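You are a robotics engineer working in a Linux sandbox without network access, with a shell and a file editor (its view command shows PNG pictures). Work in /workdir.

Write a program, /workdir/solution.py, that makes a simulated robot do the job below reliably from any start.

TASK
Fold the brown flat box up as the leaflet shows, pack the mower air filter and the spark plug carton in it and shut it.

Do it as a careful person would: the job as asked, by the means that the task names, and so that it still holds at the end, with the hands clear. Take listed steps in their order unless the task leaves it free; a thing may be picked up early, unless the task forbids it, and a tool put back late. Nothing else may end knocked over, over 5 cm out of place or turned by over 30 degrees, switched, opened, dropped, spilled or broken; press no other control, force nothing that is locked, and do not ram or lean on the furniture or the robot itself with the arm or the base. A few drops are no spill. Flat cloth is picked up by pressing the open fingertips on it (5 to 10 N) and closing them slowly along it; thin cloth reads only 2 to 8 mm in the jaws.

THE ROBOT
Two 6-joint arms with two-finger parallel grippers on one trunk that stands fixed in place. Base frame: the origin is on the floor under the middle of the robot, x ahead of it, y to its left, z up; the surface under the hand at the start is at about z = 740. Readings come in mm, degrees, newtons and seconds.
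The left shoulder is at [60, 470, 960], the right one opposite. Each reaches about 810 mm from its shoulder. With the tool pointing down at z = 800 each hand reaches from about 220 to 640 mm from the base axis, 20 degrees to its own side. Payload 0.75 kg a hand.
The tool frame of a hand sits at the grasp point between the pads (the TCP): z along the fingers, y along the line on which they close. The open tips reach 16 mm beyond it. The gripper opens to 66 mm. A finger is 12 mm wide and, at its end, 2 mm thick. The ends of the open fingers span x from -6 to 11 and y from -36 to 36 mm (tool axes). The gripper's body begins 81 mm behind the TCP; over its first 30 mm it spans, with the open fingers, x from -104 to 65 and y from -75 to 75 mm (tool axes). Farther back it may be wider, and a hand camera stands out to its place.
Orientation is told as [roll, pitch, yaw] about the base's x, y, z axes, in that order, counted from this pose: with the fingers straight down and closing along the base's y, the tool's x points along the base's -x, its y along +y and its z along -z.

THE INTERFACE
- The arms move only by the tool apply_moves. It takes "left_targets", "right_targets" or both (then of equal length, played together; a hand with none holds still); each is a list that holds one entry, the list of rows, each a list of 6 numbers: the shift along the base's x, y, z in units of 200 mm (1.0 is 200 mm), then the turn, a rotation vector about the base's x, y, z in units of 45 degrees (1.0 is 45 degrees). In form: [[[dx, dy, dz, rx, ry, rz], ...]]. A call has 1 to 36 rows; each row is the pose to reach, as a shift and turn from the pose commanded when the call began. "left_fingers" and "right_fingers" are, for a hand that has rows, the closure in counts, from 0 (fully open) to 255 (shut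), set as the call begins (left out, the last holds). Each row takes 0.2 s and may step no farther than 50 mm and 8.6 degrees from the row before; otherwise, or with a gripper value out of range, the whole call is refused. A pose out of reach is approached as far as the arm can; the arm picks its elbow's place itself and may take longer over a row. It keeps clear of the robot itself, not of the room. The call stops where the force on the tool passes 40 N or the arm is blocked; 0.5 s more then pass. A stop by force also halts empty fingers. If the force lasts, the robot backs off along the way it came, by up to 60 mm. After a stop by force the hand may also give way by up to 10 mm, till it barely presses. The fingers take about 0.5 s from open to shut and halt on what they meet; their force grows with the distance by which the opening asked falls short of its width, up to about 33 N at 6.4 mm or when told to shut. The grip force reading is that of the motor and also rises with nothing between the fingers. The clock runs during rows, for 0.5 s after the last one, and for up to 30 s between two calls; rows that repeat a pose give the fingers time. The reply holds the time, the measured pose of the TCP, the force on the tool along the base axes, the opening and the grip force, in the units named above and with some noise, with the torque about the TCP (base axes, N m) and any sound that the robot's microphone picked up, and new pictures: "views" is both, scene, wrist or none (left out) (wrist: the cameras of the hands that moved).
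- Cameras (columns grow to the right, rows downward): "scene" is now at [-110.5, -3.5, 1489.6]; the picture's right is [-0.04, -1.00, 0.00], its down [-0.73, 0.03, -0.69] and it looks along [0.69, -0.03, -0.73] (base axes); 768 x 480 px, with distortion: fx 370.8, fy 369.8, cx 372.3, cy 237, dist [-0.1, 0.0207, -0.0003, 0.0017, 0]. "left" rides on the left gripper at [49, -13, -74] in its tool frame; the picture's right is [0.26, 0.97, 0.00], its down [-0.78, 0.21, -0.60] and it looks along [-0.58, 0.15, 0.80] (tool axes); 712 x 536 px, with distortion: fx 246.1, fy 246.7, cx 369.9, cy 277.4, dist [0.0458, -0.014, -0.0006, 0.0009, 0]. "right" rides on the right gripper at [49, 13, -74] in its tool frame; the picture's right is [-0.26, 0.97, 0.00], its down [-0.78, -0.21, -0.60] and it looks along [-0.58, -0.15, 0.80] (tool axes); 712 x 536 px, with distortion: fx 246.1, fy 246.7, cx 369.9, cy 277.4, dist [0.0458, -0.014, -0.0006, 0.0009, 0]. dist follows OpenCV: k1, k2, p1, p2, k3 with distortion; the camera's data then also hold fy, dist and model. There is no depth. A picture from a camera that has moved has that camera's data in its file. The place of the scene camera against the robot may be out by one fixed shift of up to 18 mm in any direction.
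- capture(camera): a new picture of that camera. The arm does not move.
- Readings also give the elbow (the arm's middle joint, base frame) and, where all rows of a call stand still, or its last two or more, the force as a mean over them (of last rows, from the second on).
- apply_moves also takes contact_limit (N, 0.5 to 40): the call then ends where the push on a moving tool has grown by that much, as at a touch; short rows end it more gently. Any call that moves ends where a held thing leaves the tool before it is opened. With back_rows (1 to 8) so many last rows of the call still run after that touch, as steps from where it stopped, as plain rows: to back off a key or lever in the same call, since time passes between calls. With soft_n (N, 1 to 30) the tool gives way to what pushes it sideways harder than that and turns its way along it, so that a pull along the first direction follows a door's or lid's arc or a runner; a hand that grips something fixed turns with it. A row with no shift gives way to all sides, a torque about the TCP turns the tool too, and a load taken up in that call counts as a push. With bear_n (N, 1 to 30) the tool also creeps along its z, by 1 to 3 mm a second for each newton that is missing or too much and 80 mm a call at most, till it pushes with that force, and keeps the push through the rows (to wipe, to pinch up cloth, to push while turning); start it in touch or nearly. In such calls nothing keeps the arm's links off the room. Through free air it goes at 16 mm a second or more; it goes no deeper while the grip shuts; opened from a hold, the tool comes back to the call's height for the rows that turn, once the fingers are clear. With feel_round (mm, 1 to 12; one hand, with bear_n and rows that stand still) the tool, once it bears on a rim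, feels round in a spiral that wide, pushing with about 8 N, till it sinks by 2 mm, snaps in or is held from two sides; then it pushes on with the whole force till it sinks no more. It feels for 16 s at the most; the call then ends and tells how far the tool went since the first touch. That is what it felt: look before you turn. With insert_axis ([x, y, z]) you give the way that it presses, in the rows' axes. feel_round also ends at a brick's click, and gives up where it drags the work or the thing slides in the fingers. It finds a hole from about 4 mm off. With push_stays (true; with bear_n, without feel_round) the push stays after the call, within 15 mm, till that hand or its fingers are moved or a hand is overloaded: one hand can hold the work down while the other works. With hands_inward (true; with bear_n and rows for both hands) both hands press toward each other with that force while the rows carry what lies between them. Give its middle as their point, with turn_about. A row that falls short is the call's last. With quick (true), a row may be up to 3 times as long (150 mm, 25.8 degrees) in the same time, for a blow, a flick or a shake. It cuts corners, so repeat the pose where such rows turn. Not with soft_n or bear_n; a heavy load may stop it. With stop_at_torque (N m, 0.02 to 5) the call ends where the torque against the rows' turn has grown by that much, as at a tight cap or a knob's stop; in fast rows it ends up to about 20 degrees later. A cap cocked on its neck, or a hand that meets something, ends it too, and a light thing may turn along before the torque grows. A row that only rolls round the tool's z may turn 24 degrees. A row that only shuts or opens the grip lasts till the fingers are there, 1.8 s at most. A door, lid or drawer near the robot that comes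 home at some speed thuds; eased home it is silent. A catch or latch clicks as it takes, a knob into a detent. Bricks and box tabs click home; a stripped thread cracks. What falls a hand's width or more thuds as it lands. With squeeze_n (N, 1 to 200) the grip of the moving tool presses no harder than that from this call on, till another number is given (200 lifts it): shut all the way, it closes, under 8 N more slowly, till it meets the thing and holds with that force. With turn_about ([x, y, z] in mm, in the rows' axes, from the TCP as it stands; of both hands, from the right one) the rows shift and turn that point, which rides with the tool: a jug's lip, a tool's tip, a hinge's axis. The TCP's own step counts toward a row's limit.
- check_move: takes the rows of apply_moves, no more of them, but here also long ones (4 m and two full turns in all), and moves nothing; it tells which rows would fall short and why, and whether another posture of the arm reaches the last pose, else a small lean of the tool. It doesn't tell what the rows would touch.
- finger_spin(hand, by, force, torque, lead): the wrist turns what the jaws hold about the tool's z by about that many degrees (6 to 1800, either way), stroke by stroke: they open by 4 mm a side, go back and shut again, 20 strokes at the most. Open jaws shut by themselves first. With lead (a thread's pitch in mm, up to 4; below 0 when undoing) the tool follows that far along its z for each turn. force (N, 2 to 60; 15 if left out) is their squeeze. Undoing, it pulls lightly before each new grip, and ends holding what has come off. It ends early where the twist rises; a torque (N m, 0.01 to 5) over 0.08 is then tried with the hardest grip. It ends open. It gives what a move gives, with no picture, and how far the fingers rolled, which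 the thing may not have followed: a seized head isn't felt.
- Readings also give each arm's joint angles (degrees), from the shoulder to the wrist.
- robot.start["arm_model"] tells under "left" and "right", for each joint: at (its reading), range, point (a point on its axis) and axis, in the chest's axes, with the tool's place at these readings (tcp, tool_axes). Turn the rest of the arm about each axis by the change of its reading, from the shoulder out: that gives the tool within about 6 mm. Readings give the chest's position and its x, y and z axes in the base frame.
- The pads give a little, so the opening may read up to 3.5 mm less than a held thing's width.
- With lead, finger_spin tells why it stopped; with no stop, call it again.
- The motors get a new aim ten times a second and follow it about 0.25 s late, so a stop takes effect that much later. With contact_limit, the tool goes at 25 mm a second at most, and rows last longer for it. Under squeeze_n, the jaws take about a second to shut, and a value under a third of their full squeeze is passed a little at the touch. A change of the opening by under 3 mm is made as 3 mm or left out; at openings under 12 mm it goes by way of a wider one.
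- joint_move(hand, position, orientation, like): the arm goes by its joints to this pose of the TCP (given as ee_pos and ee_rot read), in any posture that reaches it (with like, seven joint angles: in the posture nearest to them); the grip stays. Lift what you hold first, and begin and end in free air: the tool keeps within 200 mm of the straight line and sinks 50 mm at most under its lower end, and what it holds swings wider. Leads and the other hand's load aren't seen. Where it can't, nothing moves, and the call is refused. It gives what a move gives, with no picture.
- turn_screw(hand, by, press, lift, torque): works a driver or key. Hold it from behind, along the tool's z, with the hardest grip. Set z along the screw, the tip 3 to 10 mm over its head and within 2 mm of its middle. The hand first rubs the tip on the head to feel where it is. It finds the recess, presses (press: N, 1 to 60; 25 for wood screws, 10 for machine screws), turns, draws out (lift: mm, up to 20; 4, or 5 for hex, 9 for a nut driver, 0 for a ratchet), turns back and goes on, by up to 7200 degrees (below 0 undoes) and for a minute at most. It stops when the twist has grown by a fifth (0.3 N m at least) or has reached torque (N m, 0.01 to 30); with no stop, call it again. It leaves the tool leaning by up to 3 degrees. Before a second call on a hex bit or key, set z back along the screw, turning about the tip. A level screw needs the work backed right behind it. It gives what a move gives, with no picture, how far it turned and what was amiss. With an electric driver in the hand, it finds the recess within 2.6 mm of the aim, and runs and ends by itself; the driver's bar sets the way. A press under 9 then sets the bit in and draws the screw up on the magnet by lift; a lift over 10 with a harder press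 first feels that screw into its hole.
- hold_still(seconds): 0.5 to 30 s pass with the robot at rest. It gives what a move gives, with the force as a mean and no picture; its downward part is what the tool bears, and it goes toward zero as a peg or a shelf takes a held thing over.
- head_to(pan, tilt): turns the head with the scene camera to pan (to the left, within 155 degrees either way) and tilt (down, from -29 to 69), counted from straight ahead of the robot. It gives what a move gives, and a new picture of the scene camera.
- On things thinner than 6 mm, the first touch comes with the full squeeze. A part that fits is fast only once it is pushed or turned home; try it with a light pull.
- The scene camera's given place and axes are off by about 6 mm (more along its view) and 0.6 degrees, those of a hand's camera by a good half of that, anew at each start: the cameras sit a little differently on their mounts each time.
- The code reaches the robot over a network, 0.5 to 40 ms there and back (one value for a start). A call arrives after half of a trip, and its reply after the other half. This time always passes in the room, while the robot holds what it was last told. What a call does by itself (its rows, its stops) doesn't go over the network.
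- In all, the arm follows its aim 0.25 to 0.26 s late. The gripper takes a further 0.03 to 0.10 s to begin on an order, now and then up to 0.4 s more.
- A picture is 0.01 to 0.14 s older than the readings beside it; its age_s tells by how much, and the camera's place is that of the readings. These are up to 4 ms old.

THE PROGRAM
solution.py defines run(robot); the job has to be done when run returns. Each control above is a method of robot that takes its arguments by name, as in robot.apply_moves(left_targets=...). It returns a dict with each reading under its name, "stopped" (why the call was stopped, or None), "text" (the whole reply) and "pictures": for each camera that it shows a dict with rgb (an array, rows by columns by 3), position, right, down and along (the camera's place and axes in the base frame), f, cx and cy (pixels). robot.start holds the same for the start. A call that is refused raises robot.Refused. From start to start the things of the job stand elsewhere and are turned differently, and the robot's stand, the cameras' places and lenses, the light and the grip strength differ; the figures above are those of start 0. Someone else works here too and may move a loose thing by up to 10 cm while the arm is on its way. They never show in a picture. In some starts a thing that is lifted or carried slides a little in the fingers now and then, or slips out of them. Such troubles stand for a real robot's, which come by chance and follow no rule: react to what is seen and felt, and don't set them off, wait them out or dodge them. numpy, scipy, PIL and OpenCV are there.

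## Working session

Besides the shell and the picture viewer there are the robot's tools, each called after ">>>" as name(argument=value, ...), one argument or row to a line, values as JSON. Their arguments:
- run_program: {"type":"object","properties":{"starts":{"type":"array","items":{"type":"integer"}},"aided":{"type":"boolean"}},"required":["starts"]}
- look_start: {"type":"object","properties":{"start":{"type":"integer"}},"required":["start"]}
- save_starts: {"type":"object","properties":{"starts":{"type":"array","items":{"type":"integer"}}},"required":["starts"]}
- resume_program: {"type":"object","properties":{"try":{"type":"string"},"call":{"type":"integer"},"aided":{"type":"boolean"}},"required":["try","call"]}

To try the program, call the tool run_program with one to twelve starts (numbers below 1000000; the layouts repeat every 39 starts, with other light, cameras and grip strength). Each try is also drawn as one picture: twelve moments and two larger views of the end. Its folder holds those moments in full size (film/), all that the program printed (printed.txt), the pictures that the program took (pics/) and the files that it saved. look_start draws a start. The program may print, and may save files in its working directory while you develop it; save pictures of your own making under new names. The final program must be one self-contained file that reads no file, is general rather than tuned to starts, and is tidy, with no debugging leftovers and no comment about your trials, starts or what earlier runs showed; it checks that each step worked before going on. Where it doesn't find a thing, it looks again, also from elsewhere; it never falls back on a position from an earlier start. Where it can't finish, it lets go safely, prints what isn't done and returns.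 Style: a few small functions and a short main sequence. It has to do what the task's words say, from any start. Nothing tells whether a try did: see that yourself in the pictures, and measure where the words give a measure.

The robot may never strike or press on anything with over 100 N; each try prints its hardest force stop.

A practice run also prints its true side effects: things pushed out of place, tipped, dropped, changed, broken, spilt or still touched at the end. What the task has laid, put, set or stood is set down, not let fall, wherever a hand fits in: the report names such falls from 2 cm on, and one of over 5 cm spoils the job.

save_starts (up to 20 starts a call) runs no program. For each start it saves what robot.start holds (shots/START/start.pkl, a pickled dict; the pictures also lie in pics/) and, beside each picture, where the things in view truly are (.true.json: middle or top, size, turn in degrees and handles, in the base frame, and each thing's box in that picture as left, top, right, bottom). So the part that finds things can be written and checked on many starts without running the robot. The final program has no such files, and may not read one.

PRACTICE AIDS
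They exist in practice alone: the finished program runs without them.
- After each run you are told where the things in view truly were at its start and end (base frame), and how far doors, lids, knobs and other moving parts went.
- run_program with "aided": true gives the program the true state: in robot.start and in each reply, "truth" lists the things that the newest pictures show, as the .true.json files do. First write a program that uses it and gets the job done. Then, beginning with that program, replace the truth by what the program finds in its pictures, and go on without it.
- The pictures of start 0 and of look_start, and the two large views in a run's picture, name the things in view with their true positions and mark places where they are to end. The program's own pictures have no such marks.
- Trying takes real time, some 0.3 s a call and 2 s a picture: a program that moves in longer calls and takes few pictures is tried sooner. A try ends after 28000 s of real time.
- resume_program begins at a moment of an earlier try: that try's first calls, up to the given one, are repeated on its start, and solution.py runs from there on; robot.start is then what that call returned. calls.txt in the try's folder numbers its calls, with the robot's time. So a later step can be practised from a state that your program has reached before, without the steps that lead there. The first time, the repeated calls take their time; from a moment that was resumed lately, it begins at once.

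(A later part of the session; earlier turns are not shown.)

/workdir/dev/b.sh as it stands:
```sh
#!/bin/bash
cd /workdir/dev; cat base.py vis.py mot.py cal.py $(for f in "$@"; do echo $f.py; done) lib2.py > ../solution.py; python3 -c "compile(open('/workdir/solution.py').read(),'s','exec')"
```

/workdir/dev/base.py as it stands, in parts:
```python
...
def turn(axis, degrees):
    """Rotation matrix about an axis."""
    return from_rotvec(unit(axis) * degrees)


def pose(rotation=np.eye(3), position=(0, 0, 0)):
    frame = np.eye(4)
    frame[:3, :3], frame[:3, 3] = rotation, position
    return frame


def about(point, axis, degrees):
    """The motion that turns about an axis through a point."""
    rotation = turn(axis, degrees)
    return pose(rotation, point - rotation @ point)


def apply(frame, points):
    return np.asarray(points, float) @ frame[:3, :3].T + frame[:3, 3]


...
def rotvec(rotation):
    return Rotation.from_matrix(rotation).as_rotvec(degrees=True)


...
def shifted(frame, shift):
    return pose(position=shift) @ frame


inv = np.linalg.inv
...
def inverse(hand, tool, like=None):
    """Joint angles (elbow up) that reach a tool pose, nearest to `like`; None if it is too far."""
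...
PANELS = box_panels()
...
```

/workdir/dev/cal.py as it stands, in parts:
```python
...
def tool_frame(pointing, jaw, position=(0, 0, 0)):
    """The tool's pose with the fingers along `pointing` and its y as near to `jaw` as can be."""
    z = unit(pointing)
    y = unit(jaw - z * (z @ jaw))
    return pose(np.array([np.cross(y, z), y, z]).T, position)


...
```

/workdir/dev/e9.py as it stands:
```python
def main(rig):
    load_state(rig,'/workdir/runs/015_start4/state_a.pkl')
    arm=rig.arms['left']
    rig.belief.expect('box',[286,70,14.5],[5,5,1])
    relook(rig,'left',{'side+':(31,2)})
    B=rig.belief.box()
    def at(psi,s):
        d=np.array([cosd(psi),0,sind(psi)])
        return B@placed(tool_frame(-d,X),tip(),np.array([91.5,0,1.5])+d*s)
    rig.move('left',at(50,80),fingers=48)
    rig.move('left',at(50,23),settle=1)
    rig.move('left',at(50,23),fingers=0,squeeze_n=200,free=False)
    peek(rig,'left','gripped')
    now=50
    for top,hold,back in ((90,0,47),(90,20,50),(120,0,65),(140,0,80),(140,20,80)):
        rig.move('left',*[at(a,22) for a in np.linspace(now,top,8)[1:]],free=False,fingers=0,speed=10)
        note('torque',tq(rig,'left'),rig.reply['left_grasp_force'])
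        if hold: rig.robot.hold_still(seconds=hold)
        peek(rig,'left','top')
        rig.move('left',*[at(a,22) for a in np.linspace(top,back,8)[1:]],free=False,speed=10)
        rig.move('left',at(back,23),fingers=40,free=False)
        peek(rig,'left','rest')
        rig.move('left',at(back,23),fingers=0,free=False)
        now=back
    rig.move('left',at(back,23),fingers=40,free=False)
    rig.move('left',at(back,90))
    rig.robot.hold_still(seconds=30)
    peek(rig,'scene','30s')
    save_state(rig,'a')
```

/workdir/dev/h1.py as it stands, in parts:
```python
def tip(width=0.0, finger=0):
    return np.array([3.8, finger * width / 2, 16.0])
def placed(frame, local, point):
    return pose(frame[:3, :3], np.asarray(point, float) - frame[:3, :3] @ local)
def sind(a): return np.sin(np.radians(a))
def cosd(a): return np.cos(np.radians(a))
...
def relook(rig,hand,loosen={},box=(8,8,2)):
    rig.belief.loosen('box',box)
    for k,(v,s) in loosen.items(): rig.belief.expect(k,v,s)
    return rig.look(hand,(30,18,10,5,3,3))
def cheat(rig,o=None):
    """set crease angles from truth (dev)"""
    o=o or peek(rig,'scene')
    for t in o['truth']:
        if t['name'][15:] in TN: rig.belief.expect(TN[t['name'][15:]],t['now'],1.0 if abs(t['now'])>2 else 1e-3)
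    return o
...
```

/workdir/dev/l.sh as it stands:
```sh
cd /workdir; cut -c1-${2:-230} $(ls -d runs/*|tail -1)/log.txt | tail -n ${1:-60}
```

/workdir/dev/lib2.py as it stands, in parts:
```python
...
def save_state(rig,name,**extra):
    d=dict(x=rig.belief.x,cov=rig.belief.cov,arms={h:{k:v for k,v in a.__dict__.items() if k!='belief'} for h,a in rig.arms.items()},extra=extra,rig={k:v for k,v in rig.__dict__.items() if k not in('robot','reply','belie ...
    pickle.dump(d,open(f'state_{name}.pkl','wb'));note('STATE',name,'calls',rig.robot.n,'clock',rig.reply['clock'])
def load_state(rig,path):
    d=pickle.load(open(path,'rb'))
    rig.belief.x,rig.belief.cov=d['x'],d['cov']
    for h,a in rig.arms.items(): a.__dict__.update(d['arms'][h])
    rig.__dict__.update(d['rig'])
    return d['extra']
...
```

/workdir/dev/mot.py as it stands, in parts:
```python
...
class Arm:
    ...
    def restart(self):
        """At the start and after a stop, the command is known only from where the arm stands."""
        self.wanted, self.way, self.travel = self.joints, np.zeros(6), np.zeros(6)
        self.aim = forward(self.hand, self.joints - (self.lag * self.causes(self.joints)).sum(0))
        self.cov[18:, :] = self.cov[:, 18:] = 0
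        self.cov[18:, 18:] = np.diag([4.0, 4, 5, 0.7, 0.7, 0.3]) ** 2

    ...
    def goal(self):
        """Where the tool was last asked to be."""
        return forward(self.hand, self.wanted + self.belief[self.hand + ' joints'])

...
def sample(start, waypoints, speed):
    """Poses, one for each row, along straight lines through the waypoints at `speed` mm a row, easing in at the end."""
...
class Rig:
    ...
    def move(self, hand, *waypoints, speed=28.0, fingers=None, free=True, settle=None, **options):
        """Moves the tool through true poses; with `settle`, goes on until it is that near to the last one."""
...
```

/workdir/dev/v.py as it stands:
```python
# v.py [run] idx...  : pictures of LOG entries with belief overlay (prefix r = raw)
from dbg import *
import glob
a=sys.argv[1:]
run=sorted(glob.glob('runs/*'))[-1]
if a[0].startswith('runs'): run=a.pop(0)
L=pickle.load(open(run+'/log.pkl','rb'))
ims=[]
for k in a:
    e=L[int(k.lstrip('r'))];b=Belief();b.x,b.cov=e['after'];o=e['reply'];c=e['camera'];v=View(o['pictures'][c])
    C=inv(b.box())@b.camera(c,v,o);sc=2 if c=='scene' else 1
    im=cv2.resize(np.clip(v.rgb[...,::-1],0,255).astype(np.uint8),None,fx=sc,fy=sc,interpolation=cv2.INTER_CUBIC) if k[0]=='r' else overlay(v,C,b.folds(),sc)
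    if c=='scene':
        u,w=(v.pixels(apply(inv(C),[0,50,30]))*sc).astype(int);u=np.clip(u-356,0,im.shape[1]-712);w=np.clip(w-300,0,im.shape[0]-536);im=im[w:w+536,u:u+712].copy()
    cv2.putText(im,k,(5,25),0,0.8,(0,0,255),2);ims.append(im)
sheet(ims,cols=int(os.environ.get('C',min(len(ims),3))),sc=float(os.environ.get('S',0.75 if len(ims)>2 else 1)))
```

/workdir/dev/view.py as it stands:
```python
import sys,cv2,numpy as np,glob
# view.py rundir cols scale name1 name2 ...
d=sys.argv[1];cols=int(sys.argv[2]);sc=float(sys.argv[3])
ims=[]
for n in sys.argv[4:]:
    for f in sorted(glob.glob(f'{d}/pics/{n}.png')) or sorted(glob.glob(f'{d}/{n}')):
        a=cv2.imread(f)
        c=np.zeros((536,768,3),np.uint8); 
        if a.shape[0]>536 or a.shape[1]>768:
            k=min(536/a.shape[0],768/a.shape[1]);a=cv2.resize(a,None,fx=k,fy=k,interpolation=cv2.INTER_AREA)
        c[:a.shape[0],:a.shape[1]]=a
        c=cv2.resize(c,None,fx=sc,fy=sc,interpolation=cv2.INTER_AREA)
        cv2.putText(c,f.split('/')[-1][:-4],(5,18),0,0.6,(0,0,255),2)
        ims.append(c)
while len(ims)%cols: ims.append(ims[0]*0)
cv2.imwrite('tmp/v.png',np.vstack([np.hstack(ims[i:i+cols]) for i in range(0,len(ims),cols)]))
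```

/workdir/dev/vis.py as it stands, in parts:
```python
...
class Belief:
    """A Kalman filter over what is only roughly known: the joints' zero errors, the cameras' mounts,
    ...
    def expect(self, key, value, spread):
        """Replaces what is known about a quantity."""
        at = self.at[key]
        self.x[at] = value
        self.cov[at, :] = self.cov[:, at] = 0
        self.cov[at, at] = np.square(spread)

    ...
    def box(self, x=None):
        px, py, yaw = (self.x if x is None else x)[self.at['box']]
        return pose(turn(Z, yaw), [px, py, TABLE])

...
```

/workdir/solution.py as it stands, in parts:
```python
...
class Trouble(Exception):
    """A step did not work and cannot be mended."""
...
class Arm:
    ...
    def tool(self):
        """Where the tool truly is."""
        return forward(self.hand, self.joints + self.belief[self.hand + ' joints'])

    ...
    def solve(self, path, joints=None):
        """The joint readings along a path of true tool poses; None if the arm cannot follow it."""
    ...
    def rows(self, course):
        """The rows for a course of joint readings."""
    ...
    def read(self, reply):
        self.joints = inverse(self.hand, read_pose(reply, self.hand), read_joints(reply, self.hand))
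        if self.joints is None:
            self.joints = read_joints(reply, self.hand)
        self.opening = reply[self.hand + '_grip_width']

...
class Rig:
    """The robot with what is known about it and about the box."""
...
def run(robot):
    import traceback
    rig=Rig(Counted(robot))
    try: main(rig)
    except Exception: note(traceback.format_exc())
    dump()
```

```bash
cd /workdir; cat > dev/t10.py <<'E'
import os
os.environ['PARTS']='base vis mot cal h1'
from dbg import *
d=pickle.load(open('runs/015_start4/state_a.pkl','rb'))
b=Belief();b.x=d['x'];b.expect('box',[285,70,14],1)
B=b.box();print(b['left joints'],d['arms']['left']['wanted'])
for lean in (0,20,35):
  for psi in (50,70,90,120,140):
    for s in (22,80):
        dd=np.array([cosd(psi),0,sind(psi)])
        T=B@placed(tool_frame(-dd*cosd(lean)-Y*sind(lean),np.array([sind(psi),0,-cosd(psi)])),tip(),np.array([91.5,0,1.5])+dd*s)
        print(lean,psi,s,inverse('left',T),end='   ')
    print()
E
python3 dev/t10.py
```

```text
[ 1.5 -0.2 -0.  -1.  -1.6 -1.8] [ 45.6  37.   78.4   1.   66.3 -24.9]
0 50 22 [ 36.7  65.1  46.   30.   95.9 -43.5]   0 50 80 [ 33.9  71.1  25.1  30.6 110.2 -38.2]   
0 70 22 [ 42.6  50.4  67.4  17.3  74.2 -39.9]   0 70 80 [ 40.9  47.7  61.3  16.4  83.1 -38.9]   
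0 90 22 [ 50.5  41.6  81.8   0.   56.6 -25.5]   0 90 80 [ 50.5  35.9  79.9   0.   64.2 -25.5]   
0 120 22 [ 64.1  39.6  93.6 -41.1  48.1  16.6]   0 120 80 [ 67.7  32.8  94.6 -37.5  54.3  14.6]   
0 140 22 [ 72.   45.8  94.8 -64.3  58.   41.7]   0 140 80 [ 77.7  40.5  96.1 -59.1  63.2  39.6]   
20 50 22 [ 32.1  52.9  73.5  44.6  73.2 -57.7]   20 50 80 [ 29.3  52.8  63.9  42.   82.  -52.6]   
20 70 22 [ 38.1  41.1  88.9  36.4  51.5 -57.9]   20 70 80 [ 36.2  36.9  84.3  32.7  59.6 -53.3]   
20 90 22 [ 46.2  33.3 101.1  20.2  29.5 -46. ]   20 90 80 [ 46.2  26.3  99.8  16.2  37.5 -41.3]   
20 120 22 [ 61.   32.4 112.1 -73.9  22.3  46.7]   20 120 80 [ 65.2  24.1 113.6 -59.5  27.5  34.4]   
20 140 22 [ 69.9  39.5 113.2 -97.9  43.3  71.3]   20 140 80 [ 76.7  33.1 115.  -87.1  46.5  64.5]   
35 50 22 [ 29.3  48.5  88.3  61.5  62.4 -73.7]   35 50 80 [ 26.3  46.7  80.7  56.4  69.1 -66.2]   
35 70 22 [ 34.8  38.3 101.2  62.1  41.8 -83.6]   35 70 80 [ 32.9  32.8  97.7  53.7  47.7 -73.8]   
35 90 22 [ 42.5  31.6 112.   72.5  19.4 -99.9]   35 90 80 [ 42.5  23.2 111.6  52.5  23.5 -78.5]   
35 120 22 [  56.7   31.5  122.1 -145.9   20.6  114.2]   35 120 80 [  61.4   21.9  124.7 -122.1   17.3   93.4]   
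35 140 22 [  65.6   38.9  123.2 -133.2   44.8  100.4]   35 140 80 [  73.4   31.4  126.1 -120.5   44.2   92.8]   
```

```bash
cd /workdir; sed -i 's/tool_frame(-d,X)/tool_frame(-d*cosd(8)-Y*sind(8),np.cross(Y,d))/; s/at(50,80)/at(52,62)/' dev/e9.py; dev/b.sh h1 e9; cat > dev/dry.py <<'E'
# dry run of solution.py against an ideal kinematic robot (no pictures): finds exceptions and reach trouble
import sys,os,numpy as np,pickle
os.chdir('/workdir/tmp');src=open('/workdir/solution.py').read();exec(src)
class Fake:
    class Refused(Exception): pass
    def __init__(s): s.start=pickle.load(open('/workdir/shots/4/start.pkl','rb'))
    def __getattr__(s,k): return lambda *a,**kw: {**s.start,'stopped':None,'text':'','truth':[]}
def play(self,courses,fingers=None,free=True,**o):
    for h,c in courses.items():
        self.arms[h].rows(c);self.arms[h].joints=c[-1]
        if fingers and h in fingers: self.arms[h].opening=fingers[h]
    return True
Rig.play=play;Rig.look=lambda *a,**k:100
def raw(rig,hand,motions,fingers=None,**o):
    a=rig.arms[hand];c=a.solve([m@a.tool() for m in motions])
    if c is None: raise Trouble('raw')
    a.joints=a.wanted=c[-1]
def peek(*a,**k): return {'truth':[]}
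def note(*a):
    if 'Traceback' in str(a[0]): print(*a)
run(Fake());print('dry ok')
E
python3 dev/dry.py
```

```text
dry ok
```

>>> resume_program(
  try="runs/015_start4",
  call=70,
  aided=true,
)

```text
start 4: the program ran to its end; ended at 268 s after 41 calls; force stops 0; side effects: none; picture: runs/017_start4/film.png
truly, at the start (base frame, mm): brown flat box middle [303.0, 89.0, 741.0], turned 20.0 degrees; mower air filter middle [387.0, -162.0, 750.0], turned -9.0 degrees; brown flat box inside top [302.0, 91.0, 743.0], turned 20.0 degrees; spark plug carton middle [323.0, -303.0, 751.0], turned -81.0 degrees; brown flat box right side middle [412.0, 129.0, 741.0], turned to 0.0 degrees (shut 90.0, open 0.0); brown flat box front wall middle [340.0, -11.0, 741.0], turned to -0.0 degrees (shut 90.0, open 0.0); brown flat box wall top middle [349.0, -37.0, 741.0], turned to -0.0 degrees (shut 90.0, open 0.0); brown flat box right front ear middle [449.0, 28.0, 741.0], turned to -0.0 degrees (shut 90.0, open 0.0); brown flat box back wall middle [266.0, 189.0, 741.0], turned to -0.0 degrees (shut 90.0, open 0.0); brown flat box inner wall middle [359.0, -62.0, 741.0], turned to -0.0 degrees (shut 90.0, open 0.0); brown flat box left side middle [194.0, 49.0, 741.0], turned to 0.0 degrees (shut 90.0, open 0.0); brown flat box right back ear middle [375.0, 228.0, 741.0], turned to 0.0 degrees (shut 90.0, open 0.0); brown flat box left front ear middle [231.0, -52.0, 741.0], turned to -0.0 degrees (shut 90.0, open 0.0); leaflet middle [635.0, 157.0, 873.0], turned -86.0 degrees; brown flat box lid middle [231.0, 284.0, 741.0], turned to -0.0 degrees (shut 90.0, open 0.0); brown flat box right lid wing middle [330.0, 323.0, 741.0], turned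 to 0.0 degrees (shut 90.0, open 0.0)
truly, at the end (base frame, mm): brown flat box middle [289.0, 71.0, 742.0], turned 15.0 degrees; mower air filter middle [387.0, -162.0, 750.0], turned -9.0 degrees; brown flat box inside top [289.0, 72.0, 743.0], turned 15.0 degrees; spark plug carton middle [323.0, -303.0, 751.0], turned -81.0 degrees; brown flat box right side middle [382.0, 96.0, 766.0], turned to 79.4 degrees (shut 90.0, open 0.0); brown flat box right back ear middle [355.0, 198.0, 765.0], turned to -1.0 degrees (shut 90.0, open 0.0); brown flat box right front ear middle [410.0, -8.0, 766.0], turned to -1.0 degrees (shut 90.0, open 0.0); brown flat box back wall middle [262.0, 173.0, 742.0], turned to -0.0 degrees (shut 90.0, open 0.0); brown flat box front wall middle [317.0, -32.0, 742.0], turned to 0.2 degrees (shut 90.0, open 0.0); brown flat box wall top middle [324.0, -59.0, 742.0], turned to -0.0 degrees (shut 90.0, open 0.0); brown flat box inner wall middle [331.0, -85.0, 742.0], turned to -0.0 degrees (shut 90.0, open 0.0); brown flat box right lid wing middle [337.0, 301.0, 742.0], turned to 0.1 degrees (shut 90.0, open 0.0); leaflet middle [635.0, 157.0, 873.0], turned -86.0 degrees; brown flat box left side middle [177.0, 40.0, 742.0], turned to 0.5 degrees (shut 90.0, open 0.0); brown flat box lid middle [235.0, 271.0, 741.0], turned to 0.0 degrees (shut 90.0, open 0.0); brown flat box left front ear middle [205.0, -63.0, 742.0], turned to 0.3 degrees (shut 90.0, open 0.0)
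truly, parts that move: brown flat box right side turns from 90 (shut) to 0 (open) degrees: 0 at the start, 0 to 138.9 on the way, 79.4 at the end; brown flat box front wall turns from 90 (shut) to 0 (open) degrees: -0 at the start, -0 to 0.3 on the way, 0.2 at the end; brown flat box wall top turns from 90 (shut) to 0 (open) degrees: -0 at the start, -0 to -0 on the way, -0 at the end; brown flat box right front ear turns from 90 (shut) to 0 (open) degrees: -0 at the start, -6.3 to -0 on the way, -1 at the end; brown flat box back wall turns from 90 (shut) to 0 (open) degrees: -0 at the start, -0.2 to 0.1 on the way, -0 at the end; brown flat box inner wall turns from 90 (shut) to 0 (open) degrees: -0 at the start, -0 to -0 on the way, -0 at the end; brown flat box left side turns from 90 (shut) to 0 (open) degrees: 0 at the start, 0 to 0.5 on the way, 0.5 at the end; brown flat box right back ear turns from 90 (shut) to 0 (open) degrees: 0 at the start, -6.5 to 0 on the way, -1 at the end
```

```bash
cd /workdir; dev/l.sh 70 125 | grep -v '^left goal'
```

```text
LOOK 0 left 75 (330, 0.30592352814992635) [284.9  70.3  14.1] side+=31 | TRUE [287.0, 75.0, 742.0] 15 t0 side+=31
PEEK 1 gripped 149.5 [281.0, 75.0, 741.0] 14 t0 side+=44
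torque [-18.  35. -13.] 29.9
PEEK 2 top 152.2 [287.0, 72.0, 742.0] 14 t0 side+=88
PEEK 3 rest 156.1 [285.0, 74.0, 742.0] 15 t0 side+=43
torque [ -4.  31. -10.] 30.4
PEEK 4 top 160.1 [288.0, 71.0, 742.0] 15 t0 side+=89
PEEK 5 rest 184.3 [287.0, 73.0, 742.0] 15 t0 side+=50
torque [-31.  18. -15.] 29.9
PEEK 6 top 189.3 [289.0, 67.0, 742.0] 15 t0 side+=119
PEEK 7 rest 193.6 [289.0, 72.0, 742.0] 15 t0 side+=61
torque [17. 41.  7.] 30.3
PEEK 8 top 198.9 [287.0, 67.0, 742.0] 15 t0 side+=138 front ear+=-3 back ear+=-3
PEEK 9 rest 203.3 [288.0, 71.0, 742.0] 15 t0 side+=72 front ear+=-1 back ear+=-1
torque [ -7.  40. -15.] 29.9
PEEK 10 top 208.0 [288.0, 66.0, 741.0] 15 t0 side+=139 front ear+=-6 back ear+=-6
PEEK 11 rest 233.0 [289.0, 71.0, 742.0] 15 t0 side+=80 front ear+=-1 back ear+=-1
PEEK 12 30s 237.2 [289.0, 71.0, 742.0] 15 t0 side+=79 front ear+=-1 back ear+=-1
STATE a calls 41 clock 237.2
```

```bash
cd /workdir
cat > dev/t11.py <<'E'
from dbg import *
import json
for s in range(39):
    T={t['name']:t for t in json.load(open(f'shots/{s}/pics/000_scene.true.json'))['things']}
    def corners(t):
        return np.array([[a*t['size'][0]/2,b*t['size'][1]/2] for a,b in((1,1),(1,-1),(-1,-1),(-1,1))])@turn(Z,t['yaw'])[:2,:2].T+t['centre'][:2]
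    b=T['brown flat box'];L=corners(T['leaflet']) if 'leaflet' in T else np.zeros((4,2))
    L=L[np.argsort(L[:,0])[:2]];L=L[np.argsort(L[:,1])]
    out=[]
    for n in('mower air filter','spark plug carton'):
        if n in T:
            c=corners(T[n]);out.append(f"({T[n]['centre'][0]:.0f},{T[n]['centre'][1]:.0f}) ymax {c[:,1].max():.0f}")
    print(s,[int(v) for v in b['centre'][:2]],int(b['yaw']),'leaf',L.astype(int).tolist(),*out,[n for n in T if not n.startswith(('brown','mower','spark','leaf'))])
E
python3 dev/t11.py
```

```text
0 [329, 146] 19 leaf [[0, 0], [0, 0]] (343,-204) ymax -144 (496,-172) ymax -128 []
1 [383, 195] 2 leaf [[0, 0], [0, 0]] (464,-156) ymax -105 (269,-52) ymax -8 []
2 [392, 81] 23 leaf [[0, 0], [0, 0]] (446,-226) ymax -167 (325,-197) ymax -160 []
3 [431, 70] 29 leaf [[0, 0], [0, 0]] (643,-135) ymax -77 (343,-189) ymax -145 []
4 [303, 89] 20 leaf [[553, -59], [524, 359]] (387,-162) ymax -128 (323,-303) ymax -258 []
5 [342, 196] 29 leaf [[529, -100], [558, 318]] (410,-107) ymax -47 (297,-127) ymax -115 []
6 [339, 129] 35 leaf [[559, 1], [573, 421]] (542,-98) ymax -46 (369,-225) ymax -191 []
7 [391, 110] 2 leaf [[0, 0], [0, 0]] (510,-188) ymax -149 (377,-115) ymax -94 []
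8 [399, 126] -10 leaf [[0, 0], [0, 0]] (492,-189) ymax -150 (328,-219) ymax -192 []
9 [319, 85] 27 leaf [[0, 0], [0, 0]] (553,-159) ymax -100 (384,-216) ymax -200 []
10 [430, 237] 14 leaf [[0, 0], [0, 0]] (404,-150) ymax -121 (396,-37) ymax -23 []
11 [352, 88] -5 leaf [[520, -185], [506, 234]] (343,-278) ymax -230 (341,-179) ymax -144 []
12 [361, 162] 6 leaf [[0, 0], [0, 0]] (579,-130) ymax -70 (475,-115) ymax -75 []
13 [418, 196] 9 leaf [[0, 0], [0, 0]] (435,-179) ymax -119 (311,-158) ymax -128 []
14 [354, 114] -15 leaf [[0, 0], [0, 0]] (466,-150) ymax -90 (301,-147) ymax -134 []
15 [408, 246] 16 leaf [[0, 0], [0, 0]] (333,-150) ymax -90 (310,-24) ymax -6 []
16 [450, 197] 11 leaf [[0, 0], [0, 0]] (615,-124) ymax -67 (463,-118) ymax -87 []
17 [436, 63] -1 leaf [[0, 0], [0, 0]] (310,-307) ymax -247 (468,-246) ymax -201 []
18 [360, 61] -1 leaf [[0, 0], [0, 0]] (563,-129) ymax -72 (367,-234) ymax -200 []
19 [455, 212] 11 leaf [[0, 0], [0, 0]] (493,-66) ymax -12 (347,-91) ymax -46 []
20 [346, 64] 17 leaf [[0, 0], [0, 0]] (467,-205) ymax -144 (294,-251) ymax -221 []
21 [462, 165] -8 leaf [[0, 0], [0, 0]] (355,-94) ymax -52 (502,-179) ymax -148 []
22 [399, 81] 12 leaf [[0, 0], [0, 0]] (425,-201) ymax -142 (338,-306) ymax -262 []
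23 [391, 222] 2 leaf [[0, 0], [0, 0]] (448,-196) ymax -140 (306,-149) ymax -137 []
24 [422, 206] 17 leaf [[0, 0], [0, 0]] (500,-153) ymax -96 (314,-35) ymax -8 []
25 [381, 101] 18 leaf [[0, 0], [0, 0]] (513,-179) ymax -119 (344,-223) ymax -178 []
26 [327, 145] 28 leaf [[554, 51], [554, 471]] (495,-190) ymax -158 (366,-116) ymax -89 []
27 [436, 105] 3 leaf [[0, 0], [0, 0]] (484,-247) ymax -186 (373,-165) ymax -125 []
28 [420, 160] 4 leaf [[0, 0], [0, 0]] (460,-182) ymax -133 (340,-144) ymax -99 []
29 [385, 104] -33 leaf [[0, 0], [0, 0]] (467,-210) ymax -163 (309,-168) ymax -152 []
30 [331, 191] -19 leaf [[527, 72], [549, 491]] (515,-109) ymax -54 (350,-41) ymax -29 []
31 [261, 80] 10 leaf [[536, -1], [616, 410]] (444,-126) ymax -68 (342,-314) ymax -269 ['hank of rope']
32 [351, -9] 22 leaf [[0, 0], [0, 0]] (505,-251) ymax -190 (294,-255) ymax -225 []
33 [381, 98] 7 leaf [[0, 0], [0, 0]] (511,-191) ymax -149 (367,-178) ymax -133 []
34 [285, 38] -14 leaf [[516, -142], [538, 276]] (409,-241) ymax -194 (307,-240) ymax -195 []
35 [399, 118] -10 leaf [[0, 0], [0, 0]] (489,-144) ymax -112 (402,-239) ymax -221 []
36 [414, 175] 6 leaf [[0, 0], [0, 0]] (352,-60) ymax -16 (444,-81) ymax -36 []
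37 [445, 82] -4 leaf [[0, 0], [0, 0]] (323,-275) ymax -230 (477,-244) ymax -199 []
38 [349, 74] 15 leaf [[0, 0], [0, 0]] (522,-163) ymax -103 (376,-250) ymax -206 []
```

```bash
cd /workdir; ls runs/017_start4/film; python3 dev/view.py runs/017_start4 2 1 'film/08*' 'film/11*'; python3 -c "
import cv2;print(cv2.imread('runs/017_start4/film.png').shape)"
```

```text
00_144s.png
01_144s.png
02_152s.png
03_152s.png
04_181s.png
05_193s.png
06_203s.png
07_229s.png
08_268s.png
09_268s.png
10_268s.png
11_268s.png
(1000, 1280, 3)
```

View /workdir/runs/017_start4/film.png

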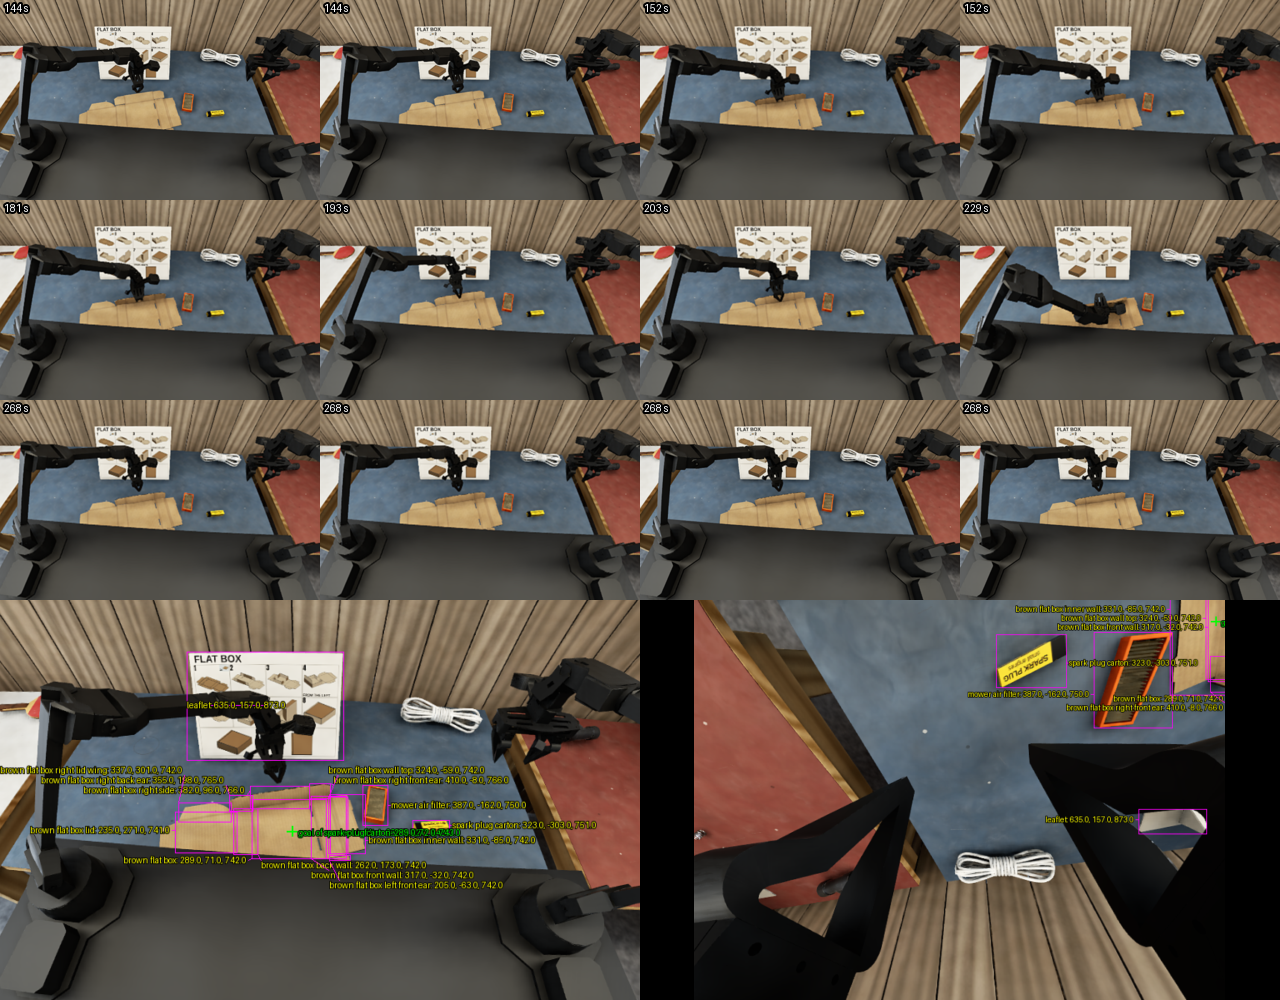

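```bash
cd /workdir; tail -1 runs/017_start4/calls.txt; cat >> dev/h1.py <<'E'
def probe(rig,hand,poses):
    arm=rig.arms[hand];R=arm.aim
    rows=[[*(N[:3,3]-R[:3,3])/200,*rotvec(N[:3,:3]@R[:3,:3].T)/45] for N in poses]
    return rig.robot.check_move(**{hand+'_targets':[rows]})['text']
E
cat > dev/e10.py <<'E'
def main(rig):
    load_state(rig,'/workdir/runs/017_start4/state_a.pkl')
    arm=rig.arms['left']
    relook(rig,'left',{'side+':(79,2)})
    B=rig.belief.box()
    for y in (100,250):
      for tilt in (0,20,40):
        F=tool_frame([sind(tilt),0,-cosd(tilt)],X)
        note(y,tilt,probe(rig,'left',[placed(F,tip(),[x,y,760]) for x in range(400,120,-10)])[:420])
    def at(psi,s):
        d=np.array([cosd(psi),0,sind(psi)])
        return B@placed(tool_frame(-d,np.cross(Y,d)),tip(),np.array([91.5,0,1.5])+d*s)
    rig.move('left',at(80,70),at(80,23),fingers=30,settle=1)
    rig.move('left',at(80,23),fingers=0,squeeze_n=200,free=False)
    now=80
    for top,hold,back in ((140,1,85),(140,3,88)):
        rig.move('left',*[at(a,22) for a in np.linspace(now,top,8)[1:]],free=False,fingers=0,speed=10)
        for k in range(hold): rig.robot.hold_still(seconds=30)
        peek(rig,'left','top')
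        rig.move('left',*[at(a,22) for a in np.linspace(top,back,8)[1:]],free=False,speed=10)
        rig.move('left',at(back,23),fingers=40,free=False)
        peek(rig,'left','rest')
        if hold==1: rig.move('left',at(back,23),fingers=0,free=False)
        now=back
    rig.move('left',at(back,90))
    rig.move('left',placed(tool_frame([-.3,0,-1],-Y),tip(),[400,200,800]),fingers=66)
    peek(rig,'left','trunk')
    save_state(rig,'a')
E
dev/b.sh h1 e10; sed -i "s/^def note(\*a):$/def probe(*a): return ''\ndef note(*a):/" dev/dry.py; python3 dev/dry.py
```

```text
111 267.7 s capture
dry ok
```

>>> resume_program(
  try="runs/017_start4",
  call=111,
  aided=true,
)

```text
start 4: the program ran to its end; ended at 420 s after 30 calls; force stops 0; side effects: none; picture: runs/018_start4/film.png
truly, at the start (base frame, mm): brown flat box middle [303.0, 89.0, 741.0], turned 20.0 degrees; mower air filter middle [387.0, -162.0, 750.0], turned -9.0 degrees; brown flat box inside top [302.0, 91.0, 743.0], turned 20.0 degrees; spark plug carton middle [323.0, -303.0, 751.0], turned -81.0 degrees; brown flat box right side middle [412.0, 129.0, 741.0], turned to 0.0 degrees (shut 90.0, open 0.0); brown flat box front wall middle [340.0, -11.0, 741.0], turned to -0.0 degrees (shut 90.0, open 0.0); brown flat box wall top middle [349.0, -37.0, 741.0], turned to -0.0 degrees (shut 90.0, open 0.0); brown flat box right front ear middle [449.0, 28.0, 741.0], turned to -0.0 degrees (shut 90.0, open 0.0); brown flat box back wall middle [266.0, 189.0, 741.0], turned to -0.0 degrees (shut 90.0, open 0.0); brown flat box inner wall middle [359.0, -62.0, 741.0], turned to -0.0 degrees (shut 90.0, open 0.0); brown flat box left side middle [194.0, 49.0, 741.0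], turned to 0.0 degrees (shut 90.0, open 0.0); brown flat box right back ear middle [375.0, 228.0, 741.0], turned to 0.0 degrees (shut 90.0, open 0.0); brown flat box left front ear middle [231.0, -52.0, 741.0], turned to -0.0 degrees (shut 90.0, open 0.0); leaflet middle [635.0, 157.0, 873.0], turned -86.0 degrees; brown flat box lid middle [231.0, 284.0, 741.0], turned to -0.0 degrees (shut 90.0, open 0.0); brown flat box right lid wing middle [330.0, 323.0, 741.0], turned to 0.0 degrees (shut 90.0, open 0.0)
truly, at the end (base frame, mm): brown flat box middle [289.0, 69.0, 742.0], turned 15.0 degrees; mower air filter middle [387.0, -162.0, 750.0], turned -9.0 degrees; brown flat box inside top [289.0, 71.0, 743.0], turned 15.0 degrees; spark plug carton middle [323.0, -303.0, 751.0], turned -81.0 degrees; brown flat box right back ear middle [353.0, 196.0, 766.0], turned to -1.0 degrees (shut 90.0, open 0.0); brown flat box right side middle [380.0, 94.0, 766.0], turned to 83.1 degrees (shut 90.0, open 0.0); brown flat box right lid wing middle [336.0, 300.0, 742.0], turned to 0.1 degrees (shut 90.0, open 0.0); brown flat box back wall middle [261.0, 172.0, 742.0], turned to -0.0 degrees (shut 90.0, open 0.0); brown flat box lid middle [234.0, 269.0, 741.0], turned to 0.0 degrees (shut 90.0, open 0.0); brown flat box right front ear middle [409.0, -9.0, 766.0], turned to -1.0 degrees (shut 90.0, open 0.0); leaflet middle [635.0, 157.0, 873.0], turned -86.0 degrees; brown flat box lid flap middle [209.0, 362.0, 741.0], turned to 0.0 degrees (shut 90.0, open 0.0); brown flat box front wall middle [317.0, -33.0, 742.0], turned to 0.2 degrees (shut 90.0, open 0.0); brown flat box left back ear middle [149.0, 141.0, 742.0], turned to 0.4 degrees (shut 90.0, open 0.0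); brown flat box left lid wing middle [131.0, 245.0, 742.0], turned to 0.1 degrees (shut 90.0, open 0.0); brown flat box wall top middle [324.0, -60.0, 742.0], turned to -0.0 degrees (shut 90.0, open 0.0)
truly, parts that move: brown flat box right side turns from 90 (shut) to 0 (open) degrees: 0 at the start, 0 to 139.4 on the way, 83.1 at the end; brown flat box front wall turns from 90 (shut) to 0 (open) degrees: -0 at the start, -0 to 0.3 on the way, 0.2 at the end; brown flat box wall top turns from 90 (shut) to 0 (open) degrees: -0 at the start, -0 to -0 on the way, -0 at the end; brown flat box right front ear turns from 90 (shut) to 0 (open) degrees: -0 at the start, -6.8 to -0 on the way, -1 at the end; brown flat box back wall turns from 90 (shut) to 0 (open) degrees: -0 at the start, -0.2 to 0.1 on the way, -0 at the end; brown flat box inner wall turns from 90 (shut) to 0 (open) degrees: -0 at the start, -0 to -0 on the way, -0 at the end; brown flat box left side turns from 90 (shut) to 0 (open) degrees: 0 at the start, 0 to 0.5 on the way, 0.5 at the end; brown flat box right back ear turns from 90 (shut) to 0 (open) degrees: 0 at the start, -6.9 to 0 on the way, -1 at the end
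```

```bash
cd /workdir; dev/l.sh 70 425 | grep -v '^left goal'; python3 dev/v.py r5
```

```text
LOOK 0 left 18 (309, 0.3310915277582905) [286.7  64.4  14.4] side+=79 | TRUE [289.0, 71.0, 742.0] 15 t0 side+=79 front ear+=-1 back ear+=-1
100 0 left hand would fall short: row 19, 20, 21, 22, 23, 24, 25, 26, 27, 28 (row 19: the arm would meet the robot's body; short by 7.0 mm and 0.0 degrees; no clear posture reaches the last pose from here)
100 20 left hand would fall short: row 13, 14, 15, 16, 17, 18, 19, 20, 21, 22, 23, 24, 25, 26, 27, 28 (row 13: the arm would meet the robot's body; short by 6.0 mm and 0.0 degrees; no clear posture reaches the last pose from here)
100 40 left hand would fall short: row 11, 12, 13, 14, 15, 16, 17, 18, 19, 20, 21, 22, 23, 24, 25, 26, 27, 28 (row 11: the arm would meet the robot's body; short by 12.0 mm and 0.0 degrees; no clear posture reaches the last pose from here)
250 0 left hand would fall short: row 19, 20, 21, 22, 23, 24, 25, 26, 27, 28 (row 19: the arm would meet the robot's body; short by 8.0 mm and 0.0 degrees; no clear posture reaches the last pose from here)
250 20 left hand would fall short: row 13, 14, 15, 16, 17, 18, 19, 20, 21, 22, 23, 24, 25, 26, 27, 28 (row 13: the arm would meet the robot's body; short by 6.0 mm and 0.0 degrees; no clear posture reaches the last pose from here)
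250 40 left hand would fall short: row 11, 12, 13, 14, 15, 16, 17, 18, 19, 20, 21, 22, 23, 24, 25, 26, 27, 28 (row 11: the arm would meet the robot's body; short by 12.0 mm and 0.0 degrees; no clear posture reaches the last pose from here)
PEEK 1 top 277.2 [289.0, 66.0, 741.0] 15 t0 side+=139 front ear+=-6 back ear+=-7
PEEK 2 rest 312.0 [289.0, 70.0, 742.0] 15 t0 side+=83 front ear+=-1 back ear+=-1
PEEK 3 top 316.5 [289.0, 66.0, 741.0] 15 t0 side+=139 front ear+=-7 back ear+=-7
PEEK 4 rest 412.3 [289.0, 69.0, 742.0] 15 t0 side+=83 front ear+=-1 back ear+=-1
PEEK 5 trunk 419.5 [289.0, 69.0, 742.0] 15 t0 side+=83 front ear+=-1 back ear+=-1
STATE a calls 30 clock 419.5
```

View /workdir/tmp/v.png

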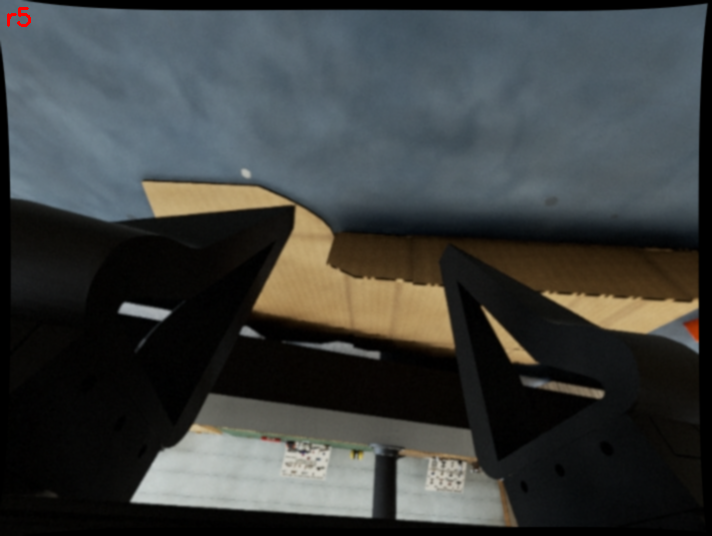

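```bash
cd /workdir
cat > dev/fold.py <<'E'


# ---------------------------------------------------------------- folding

def crease_frame(name, along=0.0):
    """A frame on a flat panel's crease, in the box's frame: x points out over the panel, z up."""
    _, point, axis, _ = PANELS[name]
    outward = np.cross(axis, Z)
    return pose(np.array([outward, np.cross(Z, outward), Z]).T, point + np.abs(axis) * along)


def panel_width(name):
    return apply(inv(crease_frame(name)), np.c_[PANELS[name][3], np.zeros(len(PANELS[name][3]))])[:, 0].max()


def press(rig, hand, *waypoints, force, speed=8.0, **options):
    """Bears down on what is under the fingertips, while the tool goes through the waypoints."""
    arm = rig.arms[hand]
    arm.wanted = arm.joints
    course = arm.solve(sample(arm.goal(), waypoints, speed)) if waypoints else [arm.joints] * 7
    if course is None:
        raise Trouble(f'the {hand} arm cannot follow its path')
    width = options.pop('fingers', None)
    done = rig.play({hand: course}, None if width is None else {hand: width}, False, bear_n=force, **{'push_stays': True, **options})
    T=inv(rig.C)@arm.tool()
    note('press',hand,done,'tips',*apply(T,[tip(arm.opening,s) for s in(-1,1)]),'z',T[:3,2]*57.3,'w',arm.opening,rig.reply[hand+'_grasp_force'],'F',np.array(rig.reply[hand+'_contact_force'])@rig.C[:3,:3],'t',rig.reply['clock'])
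    return done


def pinch(rig, hand, name, along, flip, inset, leans, last=0, hold=0, **kw):
    arm, angle, width = rig.arms[hand], rig.belief[name], panel_width(name)
    C = rig.C = rig.belief.box() @ crease_frame(name, along)
    span = inset + width * cosd(angle)
    F = tool_frame([-sind(2.2), 0, -cosd(2.2)], flip * X)
    rig.move(hand, C @ placed(F, tip(66, -flip), [-inset, 0, 6]), settle=1.0, fingers=66)
    press(rig, hand, force=22, **kw)
    shift = -C[:3, 0] * (66 - span) / 2
    press(rig, hand, shifted(arm.tool(), shift), force=22, fingers=0, squeeze_n=12, speed=2, **kw)
    for step in leans:
        T, p = arm.tool(), apply(arm.tool(), tip(arm.opening, -flip))
        press(rig, hand, *[about(p, -C[:3, 1], a) @ T for a in np.linspace(0, step, 4)[1:]], force=22, speed=5, **kw)
    if hold:
        rig.robot.hold_still(seconds=hold)
    peek(rig, hand, 'top')
    press(rig, hand, force=2, fingers=66, push_stays=False, **kw)
    arm.restart()
    rig.move(hand, shifted(arm.tool(), Z * 25 - arm.tool()[:3, 2] * 25), C @ placed(F, tip(66, -flip), [-inset, 0, 75]))
E
cat > dev/e11.py <<'E'
def main(rig):
    load_state(rig,'/workdir/runs/008_start4/state_cal.pkl')
    B=rig.belief.box()
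    rig.move('left',B@placed(tool_frame(-Z,X),tip(),[110,0,70]))
    for k,guess in enumerate((25,42,75)):
        inset=min(28,62.5-49.2*cosd(rig.belief['side+']))
        pinch(rig,'left','side+',0,1,inset,[12.5]*4,insert_axis=[0,0,-1])
        cheat(rig)
        relook(rig,'left')
    save_state(rig,'a')
E
dev/b.sh h1 fold e11; python3 dev/dry.py
```

```text
Traceback (most recent call last):
  File "<string>", line 811, in run
  File "<string>", line 764, in main
  File "<string>", line 745, in pinch
  File "<string>", line 600, in move
Trouble: the left arm cannot follow its path

dry ok
```

>>> resume_program(
  try="runs/008_start4",
  call=22,
  aided=true,
)

```text
start 4: the program ran to its end; ended at 56 s after 1 calls; force stops 0; side effects: none; picture: runs/019_start4/film.png
truly, at the start (base frame, mm): brown flat box middle [303.0, 89.0, 741.0], turned 20.0 degrees; mower air filter middle [387.0, -162.0, 750.0], turned -9.0 degrees; brown flat box inside top [302.0, 91.0, 743.0], turned 20.0 degrees; spark plug carton middle [323.0, -303.0, 751.0], turned -81.0 degrees; brown flat box right side middle [412.0, 129.0, 741.0], turned to 0.0 degrees (shut 90.0, open 0.0); brown flat box front wall middle [340.0, -11.0, 741.0], turned to -0.0 degrees (shut 90.0, open 0.0); brown flat box wall top middle [349.0, -37.0, 741.0], turned to -0.0 degrees (shut 90.0, open 0.0); brown flat box right front ear middle [449.0, 28.0, 741.0], turned to -0.0 degrees (shut 90.0, open 0.0); brown flat box back wall middle [266.0, 189.0, 741.0], turned to -0.0 degrees (shut 90.0, open 0.0); brown flat box inner wall middle [359.0, -62.0, 741.0], turned to -0.0 degrees (shut 90.0, open 0.0); brown flat box left side middle [194.0, 49.0, 741.0], turned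 to 0.0 degrees (shut 90.0, open 0.0); brown flat box right back ear middle [375.0, 228.0, 741.0], turned to 0.0 degrees (shut 90.0, open 0.0); brown flat box left front ear middle [231.0, -52.0, 741.0], turned to -0.0 degrees (shut 90.0, open 0.0); leaflet middle [635.0, 157.0, 873.0], turned -86.0 degrees; brown flat box lid middle [231.0, 284.0, 741.0], turned to -0.0 degrees (shut 90.0, open 0.0); brown flat box right lid wing middle [330.0, 323.0, 741.0], turned to 0.0 degrees (shut 90.0, open 0.0)
truly, at the end (base frame, mm): brown flat box middle [303.0, 89.0, 741.0], turned 20.0 degrees; mower air filter middle [387.0, -162.0, 750.0], turned -9.0 degrees; brown flat box inside top [302.0, 91.0, 743.0], turned 20.0 degrees; spark plug carton middle [323.0, -303.0, 751.0], turned -81.0 degrees; brown flat box right side middle [412.0, 129.0, 741.0], turned to 0.0 degrees (shut 90.0, open 0.0); brown flat box right front ear middle [449.0, 28.0, 741.0], turned to -0.0 degrees (shut 90.0, open 0.0); brown flat box right back ear middle [375.0, 228.0, 741.0], turned to 0.0 degrees (shut 90.0, open 0.0); brown flat box front wall middle [340.0, -11.0, 741.0], turned to -0.0 degrees (shut 90.0, open 0.0); brown flat box back wall middle [266.0, 189.0, 741.0], turned to -0.0 degrees (shut 90.0, open 0.0); brown flat box wall top middle [349.0, -37.0, 741.0], turned to -0.0 degrees (shut 90.0, open 0.0); brown flat box inner wall middle [359.0, -62.0, 741.0], turned to -0.0 degrees (shut 90.0, open 0.0); leaflet middle [635.0, 157.0, 873.0], turned -86.0 degrees; brown flat box right lid wing middle [330.0, 323.0, 741.0], turned to 0.0 degrees (shut 90.0, open 0.0); brown flat box left side middle [194.0, 49.0, 741.0], turned to 0.0 degrees (shut 90.0, open 0.0); brown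 flat box lid middle [231.0, 284.0, 741.0], turned to -0.0 degrees (shut 90.0, open 0.0); brown flat box left front ear middle [231.0, -52.0, 741.0], turned to -0.0 degrees (shut 90.0, open 0.0)
truly, parts that move: brown flat box right side turns from 90 (shut) to 0 (open) degrees: 0 at the start, 0 to 0 on the way, 0 at the end; brown flat box front wall turns from 90 (shut) to 0 (open) degrees: -0 at the start, -0 to -0 on the way, -0 at the end; brown flat box wall top turns from 90 (shut) to 0 (open) degrees: -0 at the start, -0 to -0 on the way, -0 at the end; brown flat box right front ear turns from 90 (shut) to 0 (open) degrees: -0 at the start, -0 to -0 on the way, -0 at the end; brown flat box back wall turns from 90 (shut) to 0 (open) degrees: -0 at the start, -0 to -0 on the way, -0 at the end; brown flat box inner wall turns from 90 (shut) to 0 (open) degrees: -0 at the start, -0 to -0 on the way, -0 at the end; brown flat box left side turns from 90 (shut) to 0 (open) degrees: 0 at the start, 0 to 0 on the way, 0 at the end; brown flat box right back ear turns from 90 (shut) to 0 (open) degrees: 0 at the start, 0 to 0 on the way, 0 at the end
```

```bash
cd /workdir; dev/l.sh 70 155 | grep -v '^left goal'
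```

```text
Traceback (most recent call last):
  File "solution.py", line 811, in run
    try: main(rig)
         ~~~~^^^^^
  File "solution.py", line 764, in main
    pinch(rig,'left','side+',0,1,inset,[12.5]*4,insert_axis=[0,0,-1])
    ~~~~~^^^^^^^^^^^^^^^^^^^^^^^^^^^^^^^^^^^^^^^^^^^^^^^^^^^^^^^^^^^^
  File "solution.py", line 745, in pinch
    rig.move(hand, C @ placed(F, tip(66, -flip), [-inset, 0, 6]), settle=1.0, fingers=66)
    ~~~~~~~~^^^^^^^^^^^^^^^^^^^^^^^^^^^^^^^^^^^^^^^^^^^^^^^^^^^^^^^^^^^^^^^^^^^^^^^^^^^^^
  File "solution.py", line 600, in move
    raise Trouble(f'the {hand} arm cannot follow its path')
<run_path>.Trouble: the left arm cannot follow its path
```

```bash
cd /workdir; sed -i 's/outward = np.cross(axis, Z)/outward = np.cross(Z, axis)/' dev/fold.py; dev/b.sh h1 fold e11; python3 dev/dry.py
```

```text
dry ok
```

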